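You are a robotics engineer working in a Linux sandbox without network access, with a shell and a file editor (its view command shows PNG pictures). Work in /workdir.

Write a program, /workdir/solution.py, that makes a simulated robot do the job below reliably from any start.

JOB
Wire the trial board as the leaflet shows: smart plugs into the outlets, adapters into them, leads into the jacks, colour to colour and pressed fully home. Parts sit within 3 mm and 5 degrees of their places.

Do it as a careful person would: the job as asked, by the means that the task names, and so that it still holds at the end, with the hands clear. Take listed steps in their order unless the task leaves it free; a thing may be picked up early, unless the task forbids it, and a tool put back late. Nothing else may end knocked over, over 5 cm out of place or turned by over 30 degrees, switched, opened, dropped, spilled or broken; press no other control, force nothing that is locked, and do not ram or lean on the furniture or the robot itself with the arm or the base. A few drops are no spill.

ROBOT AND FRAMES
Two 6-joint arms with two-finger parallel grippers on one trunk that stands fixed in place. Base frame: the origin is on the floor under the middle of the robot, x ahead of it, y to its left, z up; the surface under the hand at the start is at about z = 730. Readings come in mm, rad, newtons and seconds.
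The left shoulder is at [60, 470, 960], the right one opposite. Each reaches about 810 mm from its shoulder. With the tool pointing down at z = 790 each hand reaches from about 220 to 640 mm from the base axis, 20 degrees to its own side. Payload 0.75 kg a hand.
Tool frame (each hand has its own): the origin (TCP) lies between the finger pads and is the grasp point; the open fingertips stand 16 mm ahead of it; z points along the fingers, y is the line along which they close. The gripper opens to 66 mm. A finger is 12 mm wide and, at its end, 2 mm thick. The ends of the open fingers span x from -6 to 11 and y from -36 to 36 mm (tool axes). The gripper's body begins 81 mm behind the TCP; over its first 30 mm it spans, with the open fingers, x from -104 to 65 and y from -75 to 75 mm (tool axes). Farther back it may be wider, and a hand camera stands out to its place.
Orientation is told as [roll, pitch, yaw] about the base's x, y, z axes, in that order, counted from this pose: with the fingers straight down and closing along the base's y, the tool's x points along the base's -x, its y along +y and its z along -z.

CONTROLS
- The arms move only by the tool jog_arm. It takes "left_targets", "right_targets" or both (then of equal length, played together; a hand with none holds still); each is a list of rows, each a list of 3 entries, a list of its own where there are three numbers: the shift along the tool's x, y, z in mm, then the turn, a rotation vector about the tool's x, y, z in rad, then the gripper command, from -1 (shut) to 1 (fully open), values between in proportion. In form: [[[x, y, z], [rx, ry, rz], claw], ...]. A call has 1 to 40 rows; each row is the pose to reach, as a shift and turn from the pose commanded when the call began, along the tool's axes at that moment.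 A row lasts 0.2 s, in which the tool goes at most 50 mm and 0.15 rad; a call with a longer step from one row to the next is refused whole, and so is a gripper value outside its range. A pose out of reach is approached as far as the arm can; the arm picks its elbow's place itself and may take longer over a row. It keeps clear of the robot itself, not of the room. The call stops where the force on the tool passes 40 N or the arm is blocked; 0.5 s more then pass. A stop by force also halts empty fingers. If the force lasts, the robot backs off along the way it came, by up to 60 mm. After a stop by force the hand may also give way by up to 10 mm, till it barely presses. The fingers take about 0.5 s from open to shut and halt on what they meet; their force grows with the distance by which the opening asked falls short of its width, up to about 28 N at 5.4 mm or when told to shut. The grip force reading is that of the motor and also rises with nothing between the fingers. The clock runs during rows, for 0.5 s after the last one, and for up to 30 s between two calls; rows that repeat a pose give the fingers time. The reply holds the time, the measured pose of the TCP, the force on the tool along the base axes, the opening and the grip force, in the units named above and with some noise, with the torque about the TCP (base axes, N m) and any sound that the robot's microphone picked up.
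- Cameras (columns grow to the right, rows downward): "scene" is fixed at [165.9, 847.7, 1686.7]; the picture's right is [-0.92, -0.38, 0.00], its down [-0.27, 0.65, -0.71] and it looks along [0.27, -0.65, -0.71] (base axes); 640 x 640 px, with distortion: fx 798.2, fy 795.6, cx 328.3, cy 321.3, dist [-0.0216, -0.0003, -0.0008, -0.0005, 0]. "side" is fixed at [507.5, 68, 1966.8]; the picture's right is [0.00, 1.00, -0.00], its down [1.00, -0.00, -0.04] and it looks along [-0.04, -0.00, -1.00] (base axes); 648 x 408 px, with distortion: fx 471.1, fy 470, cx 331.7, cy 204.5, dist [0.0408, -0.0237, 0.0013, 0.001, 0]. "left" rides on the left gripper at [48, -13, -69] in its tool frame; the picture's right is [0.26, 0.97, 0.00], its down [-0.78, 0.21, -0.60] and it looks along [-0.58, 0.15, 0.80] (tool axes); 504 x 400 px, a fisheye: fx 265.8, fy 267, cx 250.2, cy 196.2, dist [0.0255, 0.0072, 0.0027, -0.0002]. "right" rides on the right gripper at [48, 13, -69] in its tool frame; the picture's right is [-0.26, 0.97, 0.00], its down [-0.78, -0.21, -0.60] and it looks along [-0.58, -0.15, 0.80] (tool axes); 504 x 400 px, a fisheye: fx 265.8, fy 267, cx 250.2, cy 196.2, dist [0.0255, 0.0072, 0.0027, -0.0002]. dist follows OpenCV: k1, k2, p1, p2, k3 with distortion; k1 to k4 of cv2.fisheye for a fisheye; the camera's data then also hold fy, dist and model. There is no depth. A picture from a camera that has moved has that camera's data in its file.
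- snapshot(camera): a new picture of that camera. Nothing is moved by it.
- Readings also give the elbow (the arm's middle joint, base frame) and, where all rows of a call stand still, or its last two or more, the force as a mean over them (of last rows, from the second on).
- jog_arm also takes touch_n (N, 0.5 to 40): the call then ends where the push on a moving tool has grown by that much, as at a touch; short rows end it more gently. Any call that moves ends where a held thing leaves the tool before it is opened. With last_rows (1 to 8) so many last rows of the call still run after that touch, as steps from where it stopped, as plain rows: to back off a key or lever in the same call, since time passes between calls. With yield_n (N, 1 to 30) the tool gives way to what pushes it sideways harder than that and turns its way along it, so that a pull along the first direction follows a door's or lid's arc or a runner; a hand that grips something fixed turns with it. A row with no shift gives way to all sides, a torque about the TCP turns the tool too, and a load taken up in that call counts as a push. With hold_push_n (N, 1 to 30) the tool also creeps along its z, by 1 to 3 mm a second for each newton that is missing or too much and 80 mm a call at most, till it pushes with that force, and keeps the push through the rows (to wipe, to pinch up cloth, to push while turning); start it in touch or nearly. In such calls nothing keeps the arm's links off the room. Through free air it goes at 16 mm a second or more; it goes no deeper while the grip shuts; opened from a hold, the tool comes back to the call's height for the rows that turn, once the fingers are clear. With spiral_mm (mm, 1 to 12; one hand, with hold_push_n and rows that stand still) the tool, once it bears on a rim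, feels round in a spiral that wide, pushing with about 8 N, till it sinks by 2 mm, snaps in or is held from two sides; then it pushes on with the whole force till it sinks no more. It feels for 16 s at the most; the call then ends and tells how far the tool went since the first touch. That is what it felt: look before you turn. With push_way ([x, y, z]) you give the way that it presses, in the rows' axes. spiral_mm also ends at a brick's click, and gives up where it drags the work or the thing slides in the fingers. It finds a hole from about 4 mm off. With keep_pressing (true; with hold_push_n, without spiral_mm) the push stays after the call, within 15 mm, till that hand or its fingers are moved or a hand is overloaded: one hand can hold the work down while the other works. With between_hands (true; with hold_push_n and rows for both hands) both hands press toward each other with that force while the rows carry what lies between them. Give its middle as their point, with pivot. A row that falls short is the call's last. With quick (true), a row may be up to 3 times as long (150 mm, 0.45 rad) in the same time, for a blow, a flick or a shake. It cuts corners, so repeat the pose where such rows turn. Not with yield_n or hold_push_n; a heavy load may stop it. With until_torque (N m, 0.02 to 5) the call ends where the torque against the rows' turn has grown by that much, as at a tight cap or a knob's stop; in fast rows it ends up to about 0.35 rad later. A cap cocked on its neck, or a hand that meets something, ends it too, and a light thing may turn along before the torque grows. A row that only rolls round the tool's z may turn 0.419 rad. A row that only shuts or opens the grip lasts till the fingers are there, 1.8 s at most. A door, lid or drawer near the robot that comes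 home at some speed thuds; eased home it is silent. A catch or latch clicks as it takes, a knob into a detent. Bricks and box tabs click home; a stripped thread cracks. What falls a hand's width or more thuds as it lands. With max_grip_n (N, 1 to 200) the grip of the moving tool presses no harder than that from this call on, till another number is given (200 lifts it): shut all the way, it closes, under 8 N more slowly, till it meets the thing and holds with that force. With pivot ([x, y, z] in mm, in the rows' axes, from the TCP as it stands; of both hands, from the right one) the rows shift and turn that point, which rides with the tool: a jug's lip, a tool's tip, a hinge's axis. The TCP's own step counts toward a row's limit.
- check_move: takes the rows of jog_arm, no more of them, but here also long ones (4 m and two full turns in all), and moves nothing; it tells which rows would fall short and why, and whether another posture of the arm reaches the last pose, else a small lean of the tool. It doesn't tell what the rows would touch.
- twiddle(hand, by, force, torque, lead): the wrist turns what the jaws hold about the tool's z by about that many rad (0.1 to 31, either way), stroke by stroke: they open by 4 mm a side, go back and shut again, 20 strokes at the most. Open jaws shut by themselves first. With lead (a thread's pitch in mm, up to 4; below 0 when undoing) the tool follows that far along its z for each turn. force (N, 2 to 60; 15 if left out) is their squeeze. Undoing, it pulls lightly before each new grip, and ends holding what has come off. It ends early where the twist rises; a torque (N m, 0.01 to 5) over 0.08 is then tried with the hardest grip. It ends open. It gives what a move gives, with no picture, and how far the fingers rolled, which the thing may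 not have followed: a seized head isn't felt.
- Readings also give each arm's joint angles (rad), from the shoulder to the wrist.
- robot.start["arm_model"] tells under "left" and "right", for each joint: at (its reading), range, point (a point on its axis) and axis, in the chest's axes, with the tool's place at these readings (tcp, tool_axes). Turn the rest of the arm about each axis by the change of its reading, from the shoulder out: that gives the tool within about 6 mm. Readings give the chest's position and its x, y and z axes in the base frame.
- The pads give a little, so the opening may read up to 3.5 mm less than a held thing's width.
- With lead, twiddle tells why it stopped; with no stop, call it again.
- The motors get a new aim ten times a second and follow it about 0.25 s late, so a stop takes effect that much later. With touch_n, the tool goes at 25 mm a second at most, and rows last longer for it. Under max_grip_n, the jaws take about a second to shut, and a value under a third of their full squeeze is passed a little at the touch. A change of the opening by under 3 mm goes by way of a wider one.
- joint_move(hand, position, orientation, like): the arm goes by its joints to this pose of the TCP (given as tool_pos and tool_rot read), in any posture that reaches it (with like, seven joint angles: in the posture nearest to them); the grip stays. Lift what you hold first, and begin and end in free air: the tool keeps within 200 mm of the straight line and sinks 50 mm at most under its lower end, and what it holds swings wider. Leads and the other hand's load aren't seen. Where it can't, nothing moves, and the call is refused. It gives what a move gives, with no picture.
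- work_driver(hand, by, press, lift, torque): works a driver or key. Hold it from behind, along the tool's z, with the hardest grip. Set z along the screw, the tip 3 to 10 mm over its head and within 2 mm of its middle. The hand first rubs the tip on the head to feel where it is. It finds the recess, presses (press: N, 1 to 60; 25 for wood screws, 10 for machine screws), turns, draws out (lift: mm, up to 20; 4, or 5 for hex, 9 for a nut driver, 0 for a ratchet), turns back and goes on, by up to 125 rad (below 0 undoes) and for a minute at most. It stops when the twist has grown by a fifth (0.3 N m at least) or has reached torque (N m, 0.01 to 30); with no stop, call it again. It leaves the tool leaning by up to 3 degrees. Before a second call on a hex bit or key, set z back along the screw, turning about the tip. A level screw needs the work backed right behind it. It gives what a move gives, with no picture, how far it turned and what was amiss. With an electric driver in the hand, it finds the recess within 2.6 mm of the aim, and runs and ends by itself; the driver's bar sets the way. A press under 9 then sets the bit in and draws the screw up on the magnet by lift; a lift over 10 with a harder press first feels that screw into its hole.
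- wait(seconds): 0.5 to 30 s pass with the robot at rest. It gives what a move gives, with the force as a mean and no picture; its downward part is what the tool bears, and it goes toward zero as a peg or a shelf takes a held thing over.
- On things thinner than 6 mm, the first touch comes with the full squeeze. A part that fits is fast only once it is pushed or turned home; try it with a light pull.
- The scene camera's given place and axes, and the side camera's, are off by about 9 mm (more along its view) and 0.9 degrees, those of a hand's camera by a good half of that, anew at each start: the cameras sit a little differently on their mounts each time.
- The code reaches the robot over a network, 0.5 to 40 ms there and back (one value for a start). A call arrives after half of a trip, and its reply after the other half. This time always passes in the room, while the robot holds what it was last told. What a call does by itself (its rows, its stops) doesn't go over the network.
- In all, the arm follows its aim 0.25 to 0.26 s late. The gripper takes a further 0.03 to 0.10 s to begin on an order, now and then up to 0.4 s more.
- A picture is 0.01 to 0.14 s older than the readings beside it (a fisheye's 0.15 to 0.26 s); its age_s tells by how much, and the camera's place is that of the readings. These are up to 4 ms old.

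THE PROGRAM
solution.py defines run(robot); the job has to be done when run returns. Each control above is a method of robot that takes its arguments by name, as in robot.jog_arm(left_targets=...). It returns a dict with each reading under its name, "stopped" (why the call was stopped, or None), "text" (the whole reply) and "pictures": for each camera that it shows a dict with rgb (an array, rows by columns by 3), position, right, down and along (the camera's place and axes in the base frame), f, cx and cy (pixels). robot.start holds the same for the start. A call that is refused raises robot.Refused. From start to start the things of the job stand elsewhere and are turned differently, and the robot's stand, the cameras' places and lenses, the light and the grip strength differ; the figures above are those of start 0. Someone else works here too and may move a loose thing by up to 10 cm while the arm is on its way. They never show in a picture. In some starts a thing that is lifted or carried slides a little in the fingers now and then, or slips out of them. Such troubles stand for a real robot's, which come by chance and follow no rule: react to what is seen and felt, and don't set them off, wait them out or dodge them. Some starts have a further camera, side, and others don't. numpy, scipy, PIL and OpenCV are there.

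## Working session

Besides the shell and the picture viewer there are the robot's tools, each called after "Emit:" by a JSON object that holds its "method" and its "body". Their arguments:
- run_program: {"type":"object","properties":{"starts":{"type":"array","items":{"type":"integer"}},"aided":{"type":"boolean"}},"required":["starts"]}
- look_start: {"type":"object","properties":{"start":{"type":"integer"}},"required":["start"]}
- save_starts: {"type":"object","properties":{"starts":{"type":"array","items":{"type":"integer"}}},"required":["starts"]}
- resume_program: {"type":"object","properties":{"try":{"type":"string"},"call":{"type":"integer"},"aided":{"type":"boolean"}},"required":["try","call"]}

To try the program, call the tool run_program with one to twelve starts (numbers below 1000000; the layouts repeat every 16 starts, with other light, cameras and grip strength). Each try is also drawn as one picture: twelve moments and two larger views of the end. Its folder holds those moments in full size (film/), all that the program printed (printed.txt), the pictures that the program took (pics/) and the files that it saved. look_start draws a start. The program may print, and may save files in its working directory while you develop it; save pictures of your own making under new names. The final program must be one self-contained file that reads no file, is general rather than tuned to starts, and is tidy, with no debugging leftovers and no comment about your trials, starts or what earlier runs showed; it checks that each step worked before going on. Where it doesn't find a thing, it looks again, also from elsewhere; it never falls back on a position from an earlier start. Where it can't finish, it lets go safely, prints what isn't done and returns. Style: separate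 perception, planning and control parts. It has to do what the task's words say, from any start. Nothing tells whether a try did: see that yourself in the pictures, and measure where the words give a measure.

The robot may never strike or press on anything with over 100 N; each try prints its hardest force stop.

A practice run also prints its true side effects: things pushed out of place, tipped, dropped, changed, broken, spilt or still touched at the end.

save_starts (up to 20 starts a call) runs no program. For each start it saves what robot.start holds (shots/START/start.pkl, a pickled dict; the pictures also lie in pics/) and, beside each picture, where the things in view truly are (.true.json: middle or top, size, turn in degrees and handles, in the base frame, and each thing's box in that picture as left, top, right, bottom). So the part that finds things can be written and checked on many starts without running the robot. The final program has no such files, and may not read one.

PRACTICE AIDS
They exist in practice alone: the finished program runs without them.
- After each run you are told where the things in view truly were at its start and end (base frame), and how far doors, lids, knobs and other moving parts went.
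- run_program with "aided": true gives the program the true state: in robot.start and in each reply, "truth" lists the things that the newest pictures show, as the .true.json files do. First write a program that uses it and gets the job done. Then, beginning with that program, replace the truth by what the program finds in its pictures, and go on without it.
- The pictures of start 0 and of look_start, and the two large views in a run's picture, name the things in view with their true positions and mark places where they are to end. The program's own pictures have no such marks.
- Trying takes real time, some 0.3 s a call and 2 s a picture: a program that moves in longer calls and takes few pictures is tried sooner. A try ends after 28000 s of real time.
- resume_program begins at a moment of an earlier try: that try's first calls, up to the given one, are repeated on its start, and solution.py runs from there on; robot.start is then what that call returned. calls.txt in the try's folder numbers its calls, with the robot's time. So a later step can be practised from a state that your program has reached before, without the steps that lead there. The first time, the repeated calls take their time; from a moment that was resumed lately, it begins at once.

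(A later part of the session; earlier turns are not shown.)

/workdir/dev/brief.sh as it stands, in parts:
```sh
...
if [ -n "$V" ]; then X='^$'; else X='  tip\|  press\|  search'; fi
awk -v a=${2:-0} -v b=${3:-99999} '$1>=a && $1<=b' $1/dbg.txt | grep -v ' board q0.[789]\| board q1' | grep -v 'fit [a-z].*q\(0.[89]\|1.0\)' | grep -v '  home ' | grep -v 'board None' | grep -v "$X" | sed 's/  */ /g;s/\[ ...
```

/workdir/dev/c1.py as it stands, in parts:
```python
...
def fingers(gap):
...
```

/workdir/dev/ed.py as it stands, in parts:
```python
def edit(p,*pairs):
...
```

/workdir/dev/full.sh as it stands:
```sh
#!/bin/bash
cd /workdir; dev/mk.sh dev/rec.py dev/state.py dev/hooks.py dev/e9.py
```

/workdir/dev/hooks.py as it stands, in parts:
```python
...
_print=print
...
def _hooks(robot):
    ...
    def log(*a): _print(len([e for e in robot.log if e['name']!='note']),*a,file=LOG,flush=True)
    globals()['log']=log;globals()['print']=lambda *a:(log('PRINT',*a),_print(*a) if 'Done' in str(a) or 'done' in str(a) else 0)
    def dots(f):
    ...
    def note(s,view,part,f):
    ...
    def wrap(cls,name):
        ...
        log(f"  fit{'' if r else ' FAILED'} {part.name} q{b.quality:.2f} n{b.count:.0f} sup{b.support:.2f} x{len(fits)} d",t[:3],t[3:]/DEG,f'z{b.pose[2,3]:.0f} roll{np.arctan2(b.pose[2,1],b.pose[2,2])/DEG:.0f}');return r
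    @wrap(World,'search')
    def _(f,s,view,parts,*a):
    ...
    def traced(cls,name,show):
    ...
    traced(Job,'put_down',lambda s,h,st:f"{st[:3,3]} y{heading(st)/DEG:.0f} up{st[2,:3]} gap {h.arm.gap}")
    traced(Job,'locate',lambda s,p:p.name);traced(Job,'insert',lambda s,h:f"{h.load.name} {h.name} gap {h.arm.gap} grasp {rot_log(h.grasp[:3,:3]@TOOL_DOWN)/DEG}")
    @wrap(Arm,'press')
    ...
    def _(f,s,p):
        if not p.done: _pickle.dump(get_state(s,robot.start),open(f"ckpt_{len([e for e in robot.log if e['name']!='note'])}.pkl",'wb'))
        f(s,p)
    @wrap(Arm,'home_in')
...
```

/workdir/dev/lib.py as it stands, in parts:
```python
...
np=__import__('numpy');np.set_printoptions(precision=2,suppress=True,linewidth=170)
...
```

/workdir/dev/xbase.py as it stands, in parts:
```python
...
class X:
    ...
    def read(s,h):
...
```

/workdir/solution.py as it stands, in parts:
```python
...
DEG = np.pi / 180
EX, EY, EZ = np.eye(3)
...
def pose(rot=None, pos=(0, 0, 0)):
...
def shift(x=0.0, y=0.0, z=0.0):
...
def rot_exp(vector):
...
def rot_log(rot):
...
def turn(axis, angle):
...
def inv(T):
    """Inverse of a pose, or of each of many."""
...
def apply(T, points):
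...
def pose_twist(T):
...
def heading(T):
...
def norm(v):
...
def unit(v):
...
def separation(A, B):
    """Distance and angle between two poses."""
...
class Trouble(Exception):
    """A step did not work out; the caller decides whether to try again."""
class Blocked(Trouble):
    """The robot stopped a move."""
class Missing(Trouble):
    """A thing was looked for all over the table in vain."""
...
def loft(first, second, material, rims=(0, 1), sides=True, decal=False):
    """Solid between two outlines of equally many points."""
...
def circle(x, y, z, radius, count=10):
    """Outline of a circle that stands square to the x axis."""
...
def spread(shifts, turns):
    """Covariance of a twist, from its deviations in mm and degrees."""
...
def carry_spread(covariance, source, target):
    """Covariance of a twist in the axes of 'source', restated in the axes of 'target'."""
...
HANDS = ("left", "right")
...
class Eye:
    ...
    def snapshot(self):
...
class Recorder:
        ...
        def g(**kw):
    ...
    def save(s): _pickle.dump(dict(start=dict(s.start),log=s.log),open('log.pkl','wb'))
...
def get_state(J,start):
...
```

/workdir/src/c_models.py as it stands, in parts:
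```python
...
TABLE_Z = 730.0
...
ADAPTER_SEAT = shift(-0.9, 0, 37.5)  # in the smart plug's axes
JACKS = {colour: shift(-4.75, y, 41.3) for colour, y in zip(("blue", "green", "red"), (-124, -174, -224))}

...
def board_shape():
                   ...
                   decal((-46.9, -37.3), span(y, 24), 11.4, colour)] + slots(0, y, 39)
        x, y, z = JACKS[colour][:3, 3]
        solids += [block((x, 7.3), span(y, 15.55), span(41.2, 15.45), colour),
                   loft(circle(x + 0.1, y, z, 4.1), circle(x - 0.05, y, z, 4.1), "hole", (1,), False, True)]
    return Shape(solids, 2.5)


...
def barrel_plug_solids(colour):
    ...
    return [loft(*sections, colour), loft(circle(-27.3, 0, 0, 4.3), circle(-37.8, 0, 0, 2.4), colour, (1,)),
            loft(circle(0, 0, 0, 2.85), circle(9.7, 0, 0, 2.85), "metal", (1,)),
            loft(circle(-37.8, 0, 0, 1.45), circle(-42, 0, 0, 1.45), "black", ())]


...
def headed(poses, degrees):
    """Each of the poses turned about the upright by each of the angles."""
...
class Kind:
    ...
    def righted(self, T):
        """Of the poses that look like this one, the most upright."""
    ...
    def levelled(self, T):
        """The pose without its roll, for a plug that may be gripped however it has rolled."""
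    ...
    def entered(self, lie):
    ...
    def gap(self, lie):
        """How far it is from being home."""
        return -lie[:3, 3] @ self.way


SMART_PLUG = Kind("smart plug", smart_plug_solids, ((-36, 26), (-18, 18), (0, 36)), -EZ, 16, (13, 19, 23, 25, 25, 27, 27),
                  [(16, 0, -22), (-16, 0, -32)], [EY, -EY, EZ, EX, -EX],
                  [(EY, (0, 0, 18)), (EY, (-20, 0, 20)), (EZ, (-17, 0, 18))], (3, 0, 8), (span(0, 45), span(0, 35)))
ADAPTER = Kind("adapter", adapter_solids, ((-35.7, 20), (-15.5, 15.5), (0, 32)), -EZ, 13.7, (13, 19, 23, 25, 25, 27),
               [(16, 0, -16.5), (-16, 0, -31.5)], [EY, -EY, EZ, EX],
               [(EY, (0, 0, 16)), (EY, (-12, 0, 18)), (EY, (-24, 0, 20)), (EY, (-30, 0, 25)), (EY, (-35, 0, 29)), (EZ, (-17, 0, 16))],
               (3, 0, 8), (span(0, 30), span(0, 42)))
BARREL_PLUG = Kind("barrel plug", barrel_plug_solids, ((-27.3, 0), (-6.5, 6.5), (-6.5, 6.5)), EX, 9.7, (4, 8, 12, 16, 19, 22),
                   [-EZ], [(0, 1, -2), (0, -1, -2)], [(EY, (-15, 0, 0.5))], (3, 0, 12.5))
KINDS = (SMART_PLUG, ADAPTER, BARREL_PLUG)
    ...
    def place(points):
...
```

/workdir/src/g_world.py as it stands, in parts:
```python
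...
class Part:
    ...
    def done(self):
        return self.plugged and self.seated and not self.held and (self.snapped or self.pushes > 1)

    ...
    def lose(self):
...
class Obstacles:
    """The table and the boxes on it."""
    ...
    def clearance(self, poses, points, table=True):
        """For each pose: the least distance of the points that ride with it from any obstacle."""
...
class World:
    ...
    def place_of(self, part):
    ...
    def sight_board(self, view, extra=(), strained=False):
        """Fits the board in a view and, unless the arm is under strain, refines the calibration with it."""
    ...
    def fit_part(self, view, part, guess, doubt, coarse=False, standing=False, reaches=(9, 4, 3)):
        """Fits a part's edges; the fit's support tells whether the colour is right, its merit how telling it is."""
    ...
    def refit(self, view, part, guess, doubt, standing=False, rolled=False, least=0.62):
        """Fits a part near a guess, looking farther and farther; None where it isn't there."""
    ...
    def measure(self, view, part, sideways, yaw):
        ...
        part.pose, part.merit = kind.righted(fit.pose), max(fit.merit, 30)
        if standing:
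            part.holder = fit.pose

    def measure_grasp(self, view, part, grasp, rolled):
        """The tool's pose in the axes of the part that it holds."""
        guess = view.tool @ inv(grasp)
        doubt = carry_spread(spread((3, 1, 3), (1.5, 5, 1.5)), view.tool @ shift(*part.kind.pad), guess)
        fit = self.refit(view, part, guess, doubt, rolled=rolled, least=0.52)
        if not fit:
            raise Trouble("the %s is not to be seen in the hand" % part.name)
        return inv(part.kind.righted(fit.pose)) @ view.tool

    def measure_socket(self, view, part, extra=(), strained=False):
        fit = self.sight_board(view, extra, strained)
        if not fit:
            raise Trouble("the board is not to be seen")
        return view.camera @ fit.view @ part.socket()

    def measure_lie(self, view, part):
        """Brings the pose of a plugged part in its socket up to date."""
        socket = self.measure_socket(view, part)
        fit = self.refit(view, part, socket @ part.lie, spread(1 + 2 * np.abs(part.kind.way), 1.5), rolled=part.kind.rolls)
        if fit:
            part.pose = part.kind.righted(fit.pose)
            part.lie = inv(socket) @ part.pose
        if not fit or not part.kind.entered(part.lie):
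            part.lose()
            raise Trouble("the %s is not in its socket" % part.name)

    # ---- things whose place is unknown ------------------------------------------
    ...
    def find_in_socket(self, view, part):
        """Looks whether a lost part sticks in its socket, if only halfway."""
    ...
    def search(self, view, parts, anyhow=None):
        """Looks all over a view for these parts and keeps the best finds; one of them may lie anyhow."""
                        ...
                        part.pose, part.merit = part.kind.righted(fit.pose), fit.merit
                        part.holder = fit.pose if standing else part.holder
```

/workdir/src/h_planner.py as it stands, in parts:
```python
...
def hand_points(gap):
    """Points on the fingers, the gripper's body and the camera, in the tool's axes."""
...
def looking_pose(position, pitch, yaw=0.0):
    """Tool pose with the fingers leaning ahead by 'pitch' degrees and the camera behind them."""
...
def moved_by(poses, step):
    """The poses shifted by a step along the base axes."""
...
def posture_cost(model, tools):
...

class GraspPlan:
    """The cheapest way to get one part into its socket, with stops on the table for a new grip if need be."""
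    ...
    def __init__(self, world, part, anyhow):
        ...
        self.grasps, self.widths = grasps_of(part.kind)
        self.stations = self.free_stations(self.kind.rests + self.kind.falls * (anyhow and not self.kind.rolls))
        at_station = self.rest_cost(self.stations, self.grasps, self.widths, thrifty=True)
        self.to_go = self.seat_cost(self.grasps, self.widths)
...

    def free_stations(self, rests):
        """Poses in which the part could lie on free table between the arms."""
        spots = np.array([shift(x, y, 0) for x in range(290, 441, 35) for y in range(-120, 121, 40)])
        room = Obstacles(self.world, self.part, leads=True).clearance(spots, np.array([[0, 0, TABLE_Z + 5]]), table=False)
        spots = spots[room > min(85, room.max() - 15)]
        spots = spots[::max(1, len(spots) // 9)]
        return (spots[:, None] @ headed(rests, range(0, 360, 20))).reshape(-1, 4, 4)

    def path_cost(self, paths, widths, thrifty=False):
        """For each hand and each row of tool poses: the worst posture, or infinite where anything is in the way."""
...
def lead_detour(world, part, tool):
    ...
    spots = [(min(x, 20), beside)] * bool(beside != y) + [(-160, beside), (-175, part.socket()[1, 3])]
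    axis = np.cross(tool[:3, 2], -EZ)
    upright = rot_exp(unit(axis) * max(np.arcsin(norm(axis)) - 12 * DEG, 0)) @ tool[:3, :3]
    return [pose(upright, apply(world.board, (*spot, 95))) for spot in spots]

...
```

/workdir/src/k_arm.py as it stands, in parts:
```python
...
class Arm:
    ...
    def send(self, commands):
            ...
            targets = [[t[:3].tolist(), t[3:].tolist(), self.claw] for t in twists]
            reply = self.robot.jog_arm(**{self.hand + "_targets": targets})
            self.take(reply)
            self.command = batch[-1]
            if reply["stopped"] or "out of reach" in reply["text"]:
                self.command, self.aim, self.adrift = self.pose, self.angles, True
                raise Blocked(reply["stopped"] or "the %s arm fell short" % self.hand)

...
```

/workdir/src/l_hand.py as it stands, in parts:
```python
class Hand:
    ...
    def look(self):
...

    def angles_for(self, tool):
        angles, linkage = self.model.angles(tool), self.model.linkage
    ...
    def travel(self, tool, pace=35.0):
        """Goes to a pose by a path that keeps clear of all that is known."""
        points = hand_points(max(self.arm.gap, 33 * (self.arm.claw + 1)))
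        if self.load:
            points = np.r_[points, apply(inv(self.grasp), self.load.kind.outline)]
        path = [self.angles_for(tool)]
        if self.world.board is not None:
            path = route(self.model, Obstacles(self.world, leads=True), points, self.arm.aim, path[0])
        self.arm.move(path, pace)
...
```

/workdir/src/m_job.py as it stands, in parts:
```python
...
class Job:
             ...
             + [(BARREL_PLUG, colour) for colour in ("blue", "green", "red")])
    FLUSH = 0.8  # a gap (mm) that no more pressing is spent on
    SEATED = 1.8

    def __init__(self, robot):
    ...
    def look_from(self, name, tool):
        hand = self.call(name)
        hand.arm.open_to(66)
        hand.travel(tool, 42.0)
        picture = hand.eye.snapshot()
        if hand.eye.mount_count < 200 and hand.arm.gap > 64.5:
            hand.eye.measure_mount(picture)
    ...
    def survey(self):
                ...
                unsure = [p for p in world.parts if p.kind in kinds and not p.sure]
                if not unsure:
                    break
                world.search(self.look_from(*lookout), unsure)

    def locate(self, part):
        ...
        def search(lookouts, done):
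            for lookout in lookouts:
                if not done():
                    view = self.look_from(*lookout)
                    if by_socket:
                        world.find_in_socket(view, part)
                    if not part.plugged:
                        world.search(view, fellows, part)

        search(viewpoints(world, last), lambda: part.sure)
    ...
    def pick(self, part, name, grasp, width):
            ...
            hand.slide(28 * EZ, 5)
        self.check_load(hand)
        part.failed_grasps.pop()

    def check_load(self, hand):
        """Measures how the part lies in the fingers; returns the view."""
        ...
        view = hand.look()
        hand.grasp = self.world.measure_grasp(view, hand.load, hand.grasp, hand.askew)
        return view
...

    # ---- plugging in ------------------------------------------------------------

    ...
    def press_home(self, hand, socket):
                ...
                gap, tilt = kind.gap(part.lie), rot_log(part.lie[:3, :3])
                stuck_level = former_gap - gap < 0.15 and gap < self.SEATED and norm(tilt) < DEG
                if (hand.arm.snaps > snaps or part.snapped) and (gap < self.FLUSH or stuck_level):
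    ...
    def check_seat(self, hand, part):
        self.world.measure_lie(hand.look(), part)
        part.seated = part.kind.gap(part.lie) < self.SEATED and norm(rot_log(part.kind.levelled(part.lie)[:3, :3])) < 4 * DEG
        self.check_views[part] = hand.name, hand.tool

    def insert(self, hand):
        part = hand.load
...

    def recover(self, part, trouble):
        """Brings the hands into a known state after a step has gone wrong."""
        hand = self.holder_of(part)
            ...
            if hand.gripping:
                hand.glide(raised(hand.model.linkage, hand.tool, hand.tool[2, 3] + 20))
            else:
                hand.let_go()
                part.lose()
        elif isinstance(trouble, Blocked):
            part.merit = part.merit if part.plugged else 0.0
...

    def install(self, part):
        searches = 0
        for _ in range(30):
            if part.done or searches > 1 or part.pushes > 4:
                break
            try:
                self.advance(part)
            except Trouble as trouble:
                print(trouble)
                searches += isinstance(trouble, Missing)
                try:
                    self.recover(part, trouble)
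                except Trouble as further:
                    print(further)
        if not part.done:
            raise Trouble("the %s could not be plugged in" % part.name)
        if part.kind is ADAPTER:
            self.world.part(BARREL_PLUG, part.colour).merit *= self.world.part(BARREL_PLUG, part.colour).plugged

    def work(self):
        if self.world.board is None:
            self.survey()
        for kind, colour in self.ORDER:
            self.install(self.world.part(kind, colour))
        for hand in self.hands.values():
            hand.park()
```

View /workdir/runs/015_start5/film.png

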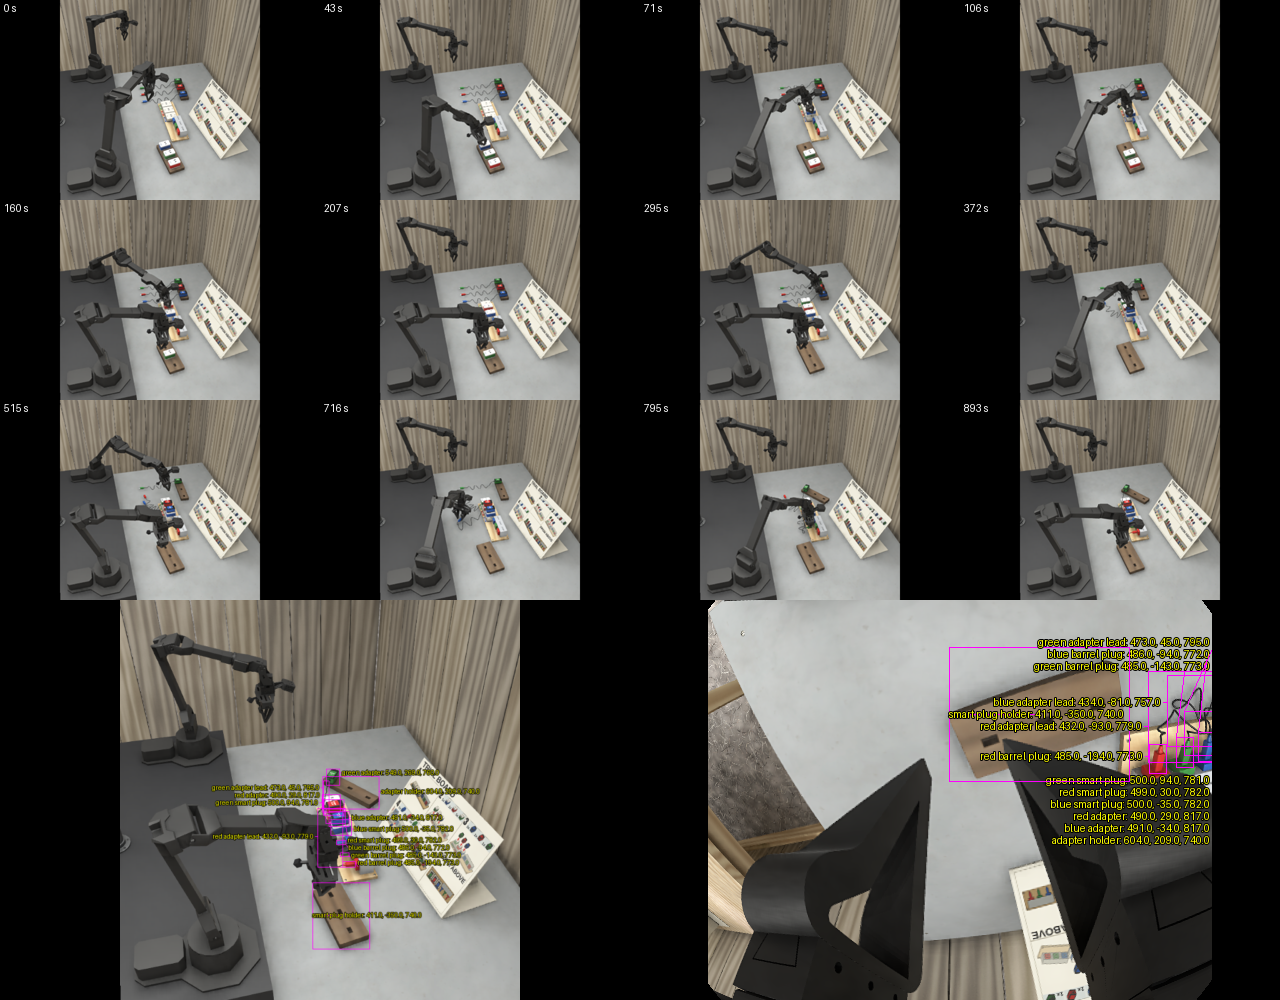

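```bash
cd /workdir; python3 dev/crop.py runs/015_start5 5 250 108 112 115 117 120 30 33 43 81 128; cp v/a.png v/b.png;  python3 dev/show.py runs/015_start5 2 1.2 115 128; python3 - <<'E'
import cv2,numpy as np
a=cv2.imread('/workdir/v/a.png');b=cv2.imread('/workdir/v/b.png');w=max(a.shape[1],b.shape[1])
cv2.imwrite('/workdir/v/a.png',np.vstack([np.pad(x,((0,0),(0,w-x.shape[1]),(0,0))) for x in (b,a)]))
E
awk '$1>=104 && $1<=128' runs/015_start5/dbg.txt | grep 'fit\|board' | sed 's/  */ /g;s/red barrel plug//' | cut -c1-100
```

```text
106 fit  q0.95 n57 sup0.91 x1 d [0.6 0.4 1. ] [0.8 1.4 0.5] z759 roll0
108 fit  q0.93 n61 sup0.92 x1 d [-0.1 0.1 -0.2] [0.8 1.3 0. ] z769 roll1
108 board q0.88 n148 s0
112 fit  q0.82 n54 sup0.91 x2 d [0. 0.1 0.6] [-0.1 -2.4 0.4] z772 roll-0
112 board q0.83 n128 s0
115 fit  q0.85 n51 sup0.92 x2 d [-0.2 0.1 2.6] [-0.4 -4.6 0.2] z775 roll-0
115 board q0.83 n124 s1
117 fit  q0.80 n54 sup0.92 x2 d [-0.2 0.2 -0.9] [-0.3 1.5 0.3] z771 roll-1
117 board q0.87 n120 s0
120 fit  q0.85 n49 sup0.91 x2 d [-0.3 0.4 3.6] [-0.7 -4.5 0.4] z775 roll-0
120 board q0.85 n126 s0
122 fit  q0.94 n40 sup0.91 x1 d [ 0.2 -0.5 -4.8] [ 0. 5.3 -0.5] z771 roll-1
122 board q0.87 n127 s0
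124 fit  q0.99 n38 sup0.91 x1 d [ 0. -0.1 -0.4] [ 0.1 0.7 -0.3] z771 roll-0
124 board q0.91 n130 s0
128 board q0.91 n297 s0
128 fit  q1.00 n76 sup0.90 x4 d [-0.1 -0. -0.2] [ 1.4 0. -0.5] z771 roll1
```

View /workdir/v/a.png

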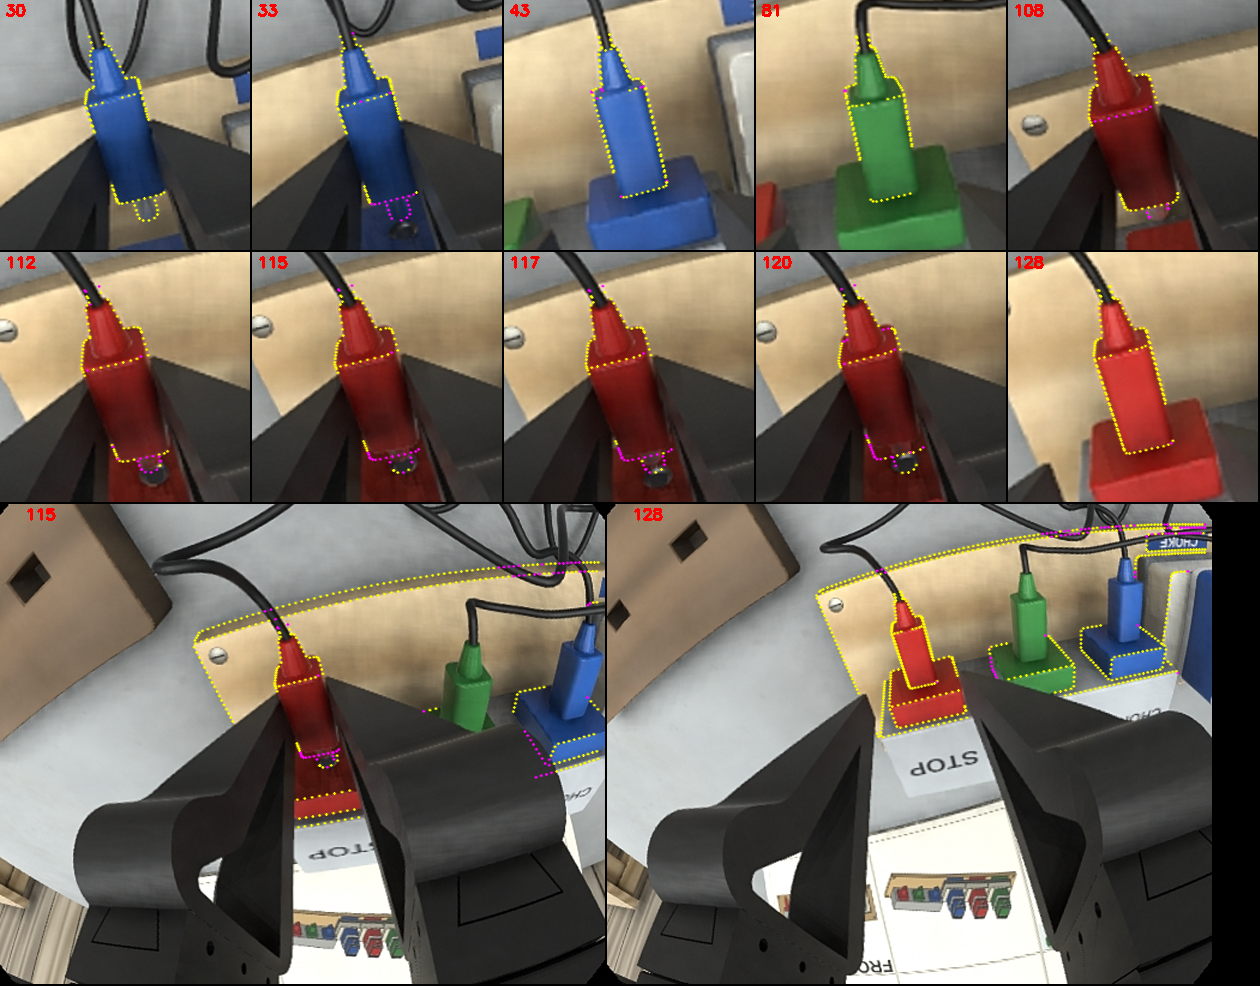

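```bash
cd /workdir; python3 - <<'E'
exec(open('dev/ed.py').read())
edit('src/c_models.py',
('''loft(circle(0, 0, 0, 2.85), circle(9.7, 0, 0, 2.85), "metal", (1,)),''','''loft(circle(0, 0, 0, 2.85), circle(9.7, 0, 0, 2.85), "metal", (), False),'''),
('''shift(-4.75, y, 41.3) for''','''shift(-4.75, y, 40.6) for'''),
('''        x, y, z = JACKS[colour][:3, 3]
''','''        x, y = JACKS[colour][:2, 3]
'''),
('''loft(circle(x + 0.1, y, z, 4.1), circle(x - 0.05, y, z, 4.1)''','''loft(circle(x + 0.1, y, 41.3, 4.1), circle(x - 0.05, y, 41.3, 4.1)'''),
('''[(EY, (-15, 0, 0.5))]''','''[(EY, (-15, 0, 2.5))]'''),
)
edit('src/g_world.py',
('''        if standing:
            part.holder = fit.pose

    def measure_grasp(self, view, part, grasp, rolled):
        """The tool's pose in the axes of the part that it holds."""
        guess = view.tool @ inv(grasp)
        doubt = carry_spread(spread((3, 1, 3), (1.5, 5, 1.5)), view.tool @ shift(*part.kind.pad), guess)
        fit = self.refit(view, part, guess, doubt, rolled=rolled, least=0.52)
        if not fit:
            raise Trouble("the %s is not to be seen in the hand" % part.name)
        return inv(part.kind.righted(fit.pose)) @ view.tool
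''','''        if standing:
            self.move_holder(part, fit.pose)

    def move_holder(self, part, place):
        """Notes where a part stands; if that is far from where it stood, the whole holder has gone along."""
        if part.holder is not None and separation(part.holder, place)[0] > 12:
            motion = shift(*place[:2, 3]) @ turn(EZ, heading(place) - heading(part.holder)) @ shift(*-part.holder[:2, 3])
            for other in self.parts:
                if other.kind is part.kind and other is not part and other.holder is not None and not (other.standing and other.sure):
                    other.pose = motion @ other.pose if other.standing else other.pose
                    other.holder = motion @ other.holder
        part.holder = place

    def measure_grasp(self, view, part, grasp, rolled, settled):
        """The tool's pose in the axes of the part that it holds; a settled grasp is given up only on good grounds."""
        guess = view.tool @ inv(grasp)
        doubt = carry_spread(spread((3, 1, 3), (1.5, 5, 1.5)), view.tool @ shift(*part.kind.pad), guess)
        fit = self.fit_part(view, part, guess, doubt * (0.01 if part.kind.rolls else 0.1)) if settled else None
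        if not fit or fit.quality < 0.85:
            anew = self.refit(view, part, guess, doubt, rolled=rolled, least=0.52)
            fit = anew if anew and (not fit or anew.quality > fit.quality + 0.1) else fit
        if not fit or fit.quality < 0.52 or fit.support < 0:
            raise Trouble("the %s is not to be seen in the hand" % part.name)
        return inv(part.kind.righted(fit.pose)) @ view.tool
'''),
('''                        part.holder = fit.pose if standing else part.holder
''','''                        if standing:
                            self.move_holder(part, fit.pose)
'''),
('''    def measure_lie(self, view, part):
        """Brings the pose of a plugged part in its socket up to date."""
        socket = self.measure_socket(view, part)
        fit = self.refit(view, part, socket @ part.lie, spread(1 + 2 * np.abs(part.kind.way), 1.5), rolled=part.kind.rolls)
        if fit:
            part.pose = part.kind.righted(fit.pose)
            part.lie = inv(socket) @ part.pose
        if not fit or not part.kind.entered(part.lie):
            part.lose()
            raise Trouble("the %s is not in its socket" % part.name)
''','''    def lie_in(self, view, part, socket):
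        """The pose of a plugged part in its socket, or None where it isn't seen there."""
        doubt = spread(0.7 + 2 * np.abs(part.kind.way), 1.5) + part.kind.rolls * spread(0, (4, 0, 0))
        fit = self.refit(view, part, socket @ part.lie, doubt)
        lie = inv(socket) @ part.kind.righted(fit.pose) if fit else None
        return lie if fit and part.kind.entered(lie) else None

    def measure_lie(self, view, part):
        lie = self.lie_in(view, part, self.measure_socket(view, part))
        if lie is None:
            part.lose()
            raise Trouble("the %s is not in its socket" % part.name)
        part.lie, part.seated = lie, part.kind.seated(lie)
        part.pose = self.place_of(part)

    def doubtful(self, view, parts):
        """Those of the plugged parts that a view does not show to be seated."""
        fit = view and self.sight_board(view)
        lies = [self.lie_in(view, part, view.camera @ fit.view @ part.socket()) if fit else None for part in parts]
        return [part for part, lie in zip(parts, lies) if lie is None or not part.kind.seated(lie)]
'''),
)
edit('src/c_models.py',
('''        return -lie[:3, 3] @ self.way
''','''        return -lie[:3, 3] @ self.way

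    def seated(self, lie):
        return self.gap(lie) < 1.6 and norm(rot_log(self.levelled(lie)[:3, :3])) < 4 * DEG
'''))
edit('src/h_planner.py',
('''class GraspPlan:''','''def free_spots(world, part):
    """Places on the bare table between the arms."""
    spots = np.array([shift(x, y, 0) for x in range(290, 441, 35) for y in range(-120, 121, 40)])
    room = Obstacles(world, part, leads=True).clearance(spots, np.array([[0, 0, TABLE_Z + 5]]), table=False)
    spots = spots[room > min(85, room.max() - 15)]
    return spots[::max(1, len(spots) // 9)]


def uprighted(tool):
    """The tool's rotation with its lean brought down to a slight one."""
    axis = np.cross(tool[:3, 2], -EZ)
    return rot_exp(unit(axis) * max(np.arcsin(norm(axis)) - 12 * DEG, 0)) @ tool[:3, :3]


def laying_pose(world, part, model, tool, points):
    """A tool pose that brings the points, however they ride with it, down onto the bare table."""
    rot = uprighted(tool)
    height = TABLE_Z + 2 - (points @ rot[2]).min()
    tools = np.array([pose(rot, (*spot[:2, 3], height)) for spot in free_spots(world, part)])
    return tools[np.minimum(posture_cost(model, tools), 100).argmin()]


class GraspPlan:'''),
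('''        self.stations = self.free_stations(self.kind.rests + self.kind.falls * (anyhow and not self.kind.rolls))
''','''        rests = self.kind.rests + self.kind.falls * (anyhow and not self.kind.rolls)
        self.stations = (free_spots(world, part)[:, None] @ headed(rests, range(0, 360, 20))).reshape(-1, 4, 4)
'''),
('''    def free_stations(self, rests):
        """Poses in which the part could lie on free table between the arms."""
        spots = np.array([shift(x, y, 0) for x in range(290, 441, 35) for y in range(-120, 121, 40)])
        room = Obstacles(self.world, self.part, leads=True).clearance(spots, np.array([[0, 0, TABLE_Z + 5]]), table=False)
        spots = spots[room > min(85, room.max() - 15)]
        spots = spots[::max(1, len(spots) // 9)]
        return (spots[:, None] @ headed(rests, range(0, 360, 20))).reshape(-1, 4, 4)

''',''),
('''    axis = np.cross(tool[:3, 2], -EZ)
    upright = rot_exp(unit(axis) * max(np.arcsin(norm(axis)) - 12 * DEG, 0)) @ tool[:3, :3]
    return [pose(upright, apply(world.board, (*spot, 95))) for spot in spots]''','''    return [pose(uprighted(tool), apply(world.board, (*spot, 95))) for spot in spots]'''),
)
edit('src/k_arm.py',
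('''            reply = self.robot.jog_arm(**{self.hand + "_targets": targets})
''','''            try:
                reply = self.robot.jog_arm(**{self.hand + "_targets": targets})
            except self.robot.Refused as refusal:
                self.aim = self.angles
                raise Blocked(str(refusal))
'''))
edit('src/l_hand.py',
('''        points = hand_points(max(self.arm.gap, 33 * (self.arm.claw + 1)))
        if self.load:
            points = np.r_[points, apply(inv(self.grasp), self.load.kind.outline)]
        path''','''        path'''),
('''leads=True), points, self.arm.aim''','''leads=True), self.outline(), self.arm.aim'''),
('''    def angles_for(''','''    def outline(self):
        """Points on the hand and its load, in the tool's axes."""
        points = hand_points(max(self.arm.gap, 33 * (self.arm.claw + 1)))
        return np.r_[points, apply(inv(self.grasp), self.load.kind.outline)] if self.load else points

    def angles_for('''),
)
edit('src/m_job.py',
('''    FLUSH = 0.8  # a gap (mm) that no more pressing is spent on
    SEATED = 1.8
''','''    FLUSH = 0.8  # a gap (mm) that no more pressing is spent on
'''),
('''        hand = self.call(name)
        hand.arm.open_to(66)
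        hand.travel(tool, 42.0)
        picture = hand.eye.snapshot()
''','''        """A view from this pose, or None where the hand can't get there."""
        try:
            hand = self.call(name)
            hand.arm.open_to(66)
            hand.travel(tool, 42.0)
        except Trouble as trouble:
            print(trouble)
            return None
        picture = hand.eye.snapshot()
'''),
('''                if not unsure:
                    break
                world.search(self.look_from(*lookout), unsure)
''','''                view = self.look_from(*lookout) if unsure or world.board is None else None
                if view:
                    world.search(view, unsure)
        if world.board is None:
            raise Missing("the board is not to be found")
'''),
('''                if not done():
                    view = self.look_from(*lookout)
                    if by_socket:
                        world.find_in_socket(view, part)
                    if not part.plugged:
                        world.search(view, fellows, part)
''','''                view = None if done() else self.look_from(*lookout)
                if view and by_socket:
                    world.find_in_socket(view, part)
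                if view and not part.plugged:
                    world.search(view, fellows, part)
'''),
('''        self.check_load(hand)
        part.failed_grasps.pop()

    def check_load(self, hand):''','''        self.check_load(hand, settled=False)
        part.failed_grasps.pop()

    def check_load(self, hand, settled=True):'''),
('''hand.grasp, hand.askew)''','''hand.grasp, hand.askew, settled)'''),
('''    # ---- plugging in ---''','''    def lay_aside(self, hand):
        """Leaves the held part on the bare table, however it sits in the fingers."""
        part = hand.load
        tool = laying_pose(self.world, part, hand.model, hand.tool, hand.outline())
        hand.travel(moved_by(tool, 30 * EZ))
        hand.glide(tool, 4)
        part.lose()
        hand.let_go()

    # ---- plugging in ---'''),
('''former_gap - gap < 0.15 and gap < self.SEATED and norm(tilt) < DEG''','''former_gap - gap < 0.15 and kind.seated(part.lie) and norm(tilt) < DEG'''),
('''        self.world.measure_lie(hand.look(), part)
        part.seated = part.kind.gap(part.lie) < self.SEATED and norm(rot_log(part.kind.levelled(part.lie)[:3, :3])) < 4 * DEG
        self.check_views[part] = hand.name, hand.tool
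''','''        self.check_views[part] = hand.name, hand.tool
        self.world.measure_lie(hand.look(), part)
'''),
('''    def recover(self, part, trouble):
        """Brings the hands into a known state after a step has gone wrong."""''','''    def recover(self, part, trouble, again):
        """Brings the hands into a known state after a step has gone wrong, maybe again and again."""'''),
('''                hand.glide(raised(hand.model.linkage, hand.tool, hand.tool[2, 3] + 20))
            else:
                hand.let_go()
                part.lose()
''','''                hand.draw_back(20)
                if again:
                    self.lay_aside(hand)
            else:
                part.lose()
                hand.let_go()
'''),
)
s=open('src/m_job.py').read()
s=s[:s.index('    def install(self, part):')]+'''    def install(self, part):
        searches = failures = part.pushes = 0
        for _ in range(36):
            if part.done or searches > 1 or part.pushes > 4:
                break
            try:
                self.advance(part)
                failures = 0
            except Trouble as trouble:
                print(trouble)
                searches += isinstance(trouble, Missing)
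                failures += 1
                try:
                    self.recover(part, trouble, failures > 2)
                except Trouble as further:
                    print(further)
        if not part.done:
            raise Trouble("the %s could not be plugged in" % part.name)

    def inspect(self):
        """Looks over the wired board, and closely at what seems amiss; an adapter's seat tells its smart plug's too."""
        world = self.world
        for kind in (BARREL_PLUG, ADAPTER):
            parts = [part for part in world.parts if part.kind is kind]
            middle = np.mean([apply(world.place_of(part), kind.middle) for part in parts], 0)
            tool = looking_pose(middle, 25) @ shift(z=-90)
            name = min(HANDS, key=lambda name: posture_cost(self.hands[name].model, tool))
            for part in world.doubtful(self.look_from(name, tool), parts):
                if part in self.check_views and world.doubtful(self.look_from(*self.check_views[part]), [part]):
                    part.seated = False

    def work(self):
        for _ in range(3):
            for kind, colour in self.ORDER:
                part, barrel = self.world.part(kind, colour), self.world.part(BARREL_PLUG, colour)
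                if not part.done:
                    self.install(part)
                    if kind is ADAPTER and not barrel.plugged:
                        barrel.lose()
            self.inspect()
            if all(part.done for part in self.world.parts):
                return

    def leave(self):
        """Empties the hands and takes them away."""
        for hand in self.hands.values():
            try:
                if hand.load:
                    hand.let_go() if hand.load.plugged else self.lay_aside(hand)
                hand.park()
            except Trouble as trouble:
                print(trouble)


def run(robot):
    job = Job(robot)
    try:
        job.survey()
        job.work()
    except Trouble as trouble:
        print(trouble)
    job.leave()
    undone = [part.name for part in job.world.parts if not part.done]
    print("Not done: " + ", ".join(undone) if undone else "Done: all nine plugs are seated.")
'''
open('src/m_job.py','w').write(s)
edit('src/g_world.py',
('''return self.plugged and self.seated and not self.held and (self.snapped or self.pushes > 1)''','''return self.plugged and self.seated and not self.held and (self.snapped or self.pushes > 1)'''))
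open('dev/e9.py','w').write('''

_run=run
def run(robot):
    robot=Recorder(robot);_hooks(robot)
    try: _run(robot)
    finally: robot.save()
''')
edit('dev/hooks.py',
("""    @wrap(World,'search')""","""    @wrap(World,'measure_grasp')
    def _(f,s,view,part,g,*a):
        fits.clear()
        try: r=f(s,view,part,g,*a)
        except Trouble: log('  grasp FAILED');raise
        t=pose_twist(g@inv(r));T=view.tool@inv(r);F=[x[1] for x in fits];b=min(F,key=lambda x:norm(x.pose[:3,3]-T[:3,3]));note(s,view,part,b)
        log(f"  {'SLID' if a[1] and (norm(t[:3])>1.5 or norm(t[3:])>3*DEG) else 'grasp'} q{b.quality:.2f}",t[:3],t[3:]/DEG);return r
    @wrap(World,'lie_in')
    def _(f,s,view,p,S):
        r=f(s,view,p,S);log('  lie',p.name,*(() if r is None else (r[:3,3],rot_log(r[:3,:3])/DEG)));return r
    @wrap(World,'search')"""),
("""    traced(Job,'locate',""","""    traced(Job,'lay_aside',lambda s,h:'');traced(Job,'inspect',lambda s:'');traced(Job,'locate',"""),
("""(log('PRINT',*a),_print(*a) if 'Done' in str(a) or 'done' in str(a) else 0)""","""(log('PRINT',*a),_print(*a) if 'Done:' in str(a) or 'done:' in str(a) else 0)"""),
("""        if not p.done: _pickle.dump(get_state(s,robot.start),open(f"ckpt_{len([e for e in robot.log if e['name']!='note'])}.pkl",'wb'))
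""","""        _pickle.dump(get_state(s,robot.start),open(f"ckpt_{len([e for e in robot.log if e['name']!='note'])}.pkl",'wb'))
"""),
)
E
sed -i "s/| grep -v '  home '/| grep -v '  home \\\\|  grasp q\\\\|  lie '/" dev/brief.sh; cat dev/brief.sh | tail -1 | cut -c1-250; dev/full.sh; timeout 100 python3 dev/t4.py 1 | tail -4 | cut -c1-150; python3 -m pyflakes solution.py 2>&1 | head -5
```

```text
awk -v a=${2:-0} -v b=${3:-99999} '$1>=a && $1<=b' $1/dbg.txt | grep -v ' board q0.[789]\| board q1' | grep -v 'fit [a-z].*q\(0.[89]\|1.0\)' | grep -v '  home \|  grasp q\|  lie ' | grep -v 'board None' | grep -v "$X" | sed 's/  */ /g;s/\[ /[/g;s/ \]
2170 solution.py
   green ada l p15 x0 tilt15 sp45 seat sp124 8.0
   blue barr l p0 x-15 tilt0 sp216 ->[292,133 y80 x^0 tilt0] l p23 x-15 tilt23 sp125 seat sp28 0.9
   red barre l p0 x-15* tilt0 sp254 ->[292,53 y80 x^0 tilt0] r p15 x-15 tilt15 sp98 seat sp78 0.9
   green bar l p15 x-15* tilt15 sp225 ->[339,-40 y0 x^0 tilt15] r p23 x-15 tilt23 sp137 seat sp58 0.9
python3.13: No module named pyflakes
```

```bash
cd /workdir && ls && wc -l src/*.py solution.py && cat dev/full.sh dev/mk.sh dev/brief.sh
```

```text
__pycache__
dev
pics
runs
shots
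solution.py
src
start0
v
   164 src/a_geometry.py
   142 src/b_shapes.py
   173 src/c_models.py
   289 src/d_vision.py
   173 src/e_kinematics.py
    49 src/f_eyes.py
   293 src/g_world.py
   229 src/h_planner.py
   123 src/k_arm.py
    87 src/l_hand.py
   342 src/m_job.py
  2170 solution.py
  4234 total
#!/bin/bash
cd /workdir; dev/mk.sh dev/rec.py dev/state.py dev/hooks.py dev/e9.py
#!/bin/bash
# dev/mk.sh extra files... -> solution.py
cd /workdir; cat src/*.py "$@" > solution.py; python3 -m py_compile solution.py && wc -l solution.py
#!/bin/bash
# key lines of a dbg.txt (V=1: also tips and presses); optional from/to call numbers
if [ -n "$V" ]; then X='^$'; else X='  tip\|  press\|  search'; fi
awk -v a=${2:-0} -v b=${3:-99999} '$1>=a && $1<=b' $1/dbg.txt | grep -v ' board q0.[789]\| board q1' | grep -v 'fit [a-z].*q\(0.[89]\|1.0\)' | grep -v '  home \|  grasp q\|  lie ' | grep -v 'board None' | grep -v "$X" | sed 's/  */ /g;s/\[ /[/g;s/ \]/]/g;s/ smart plug/S/;s/ adapter/A/;s/ barrel plug/B/;s/-0\. /0 /g;s/0\. /0 /g;s/(the readings are from.*//;s/; the commanded pose.*//;s/up\[0 0 1.\] //;s/ g\[[^]]*\]//;s/the force on the tool passed its limit at //' | uniq | cut -c1-150
```

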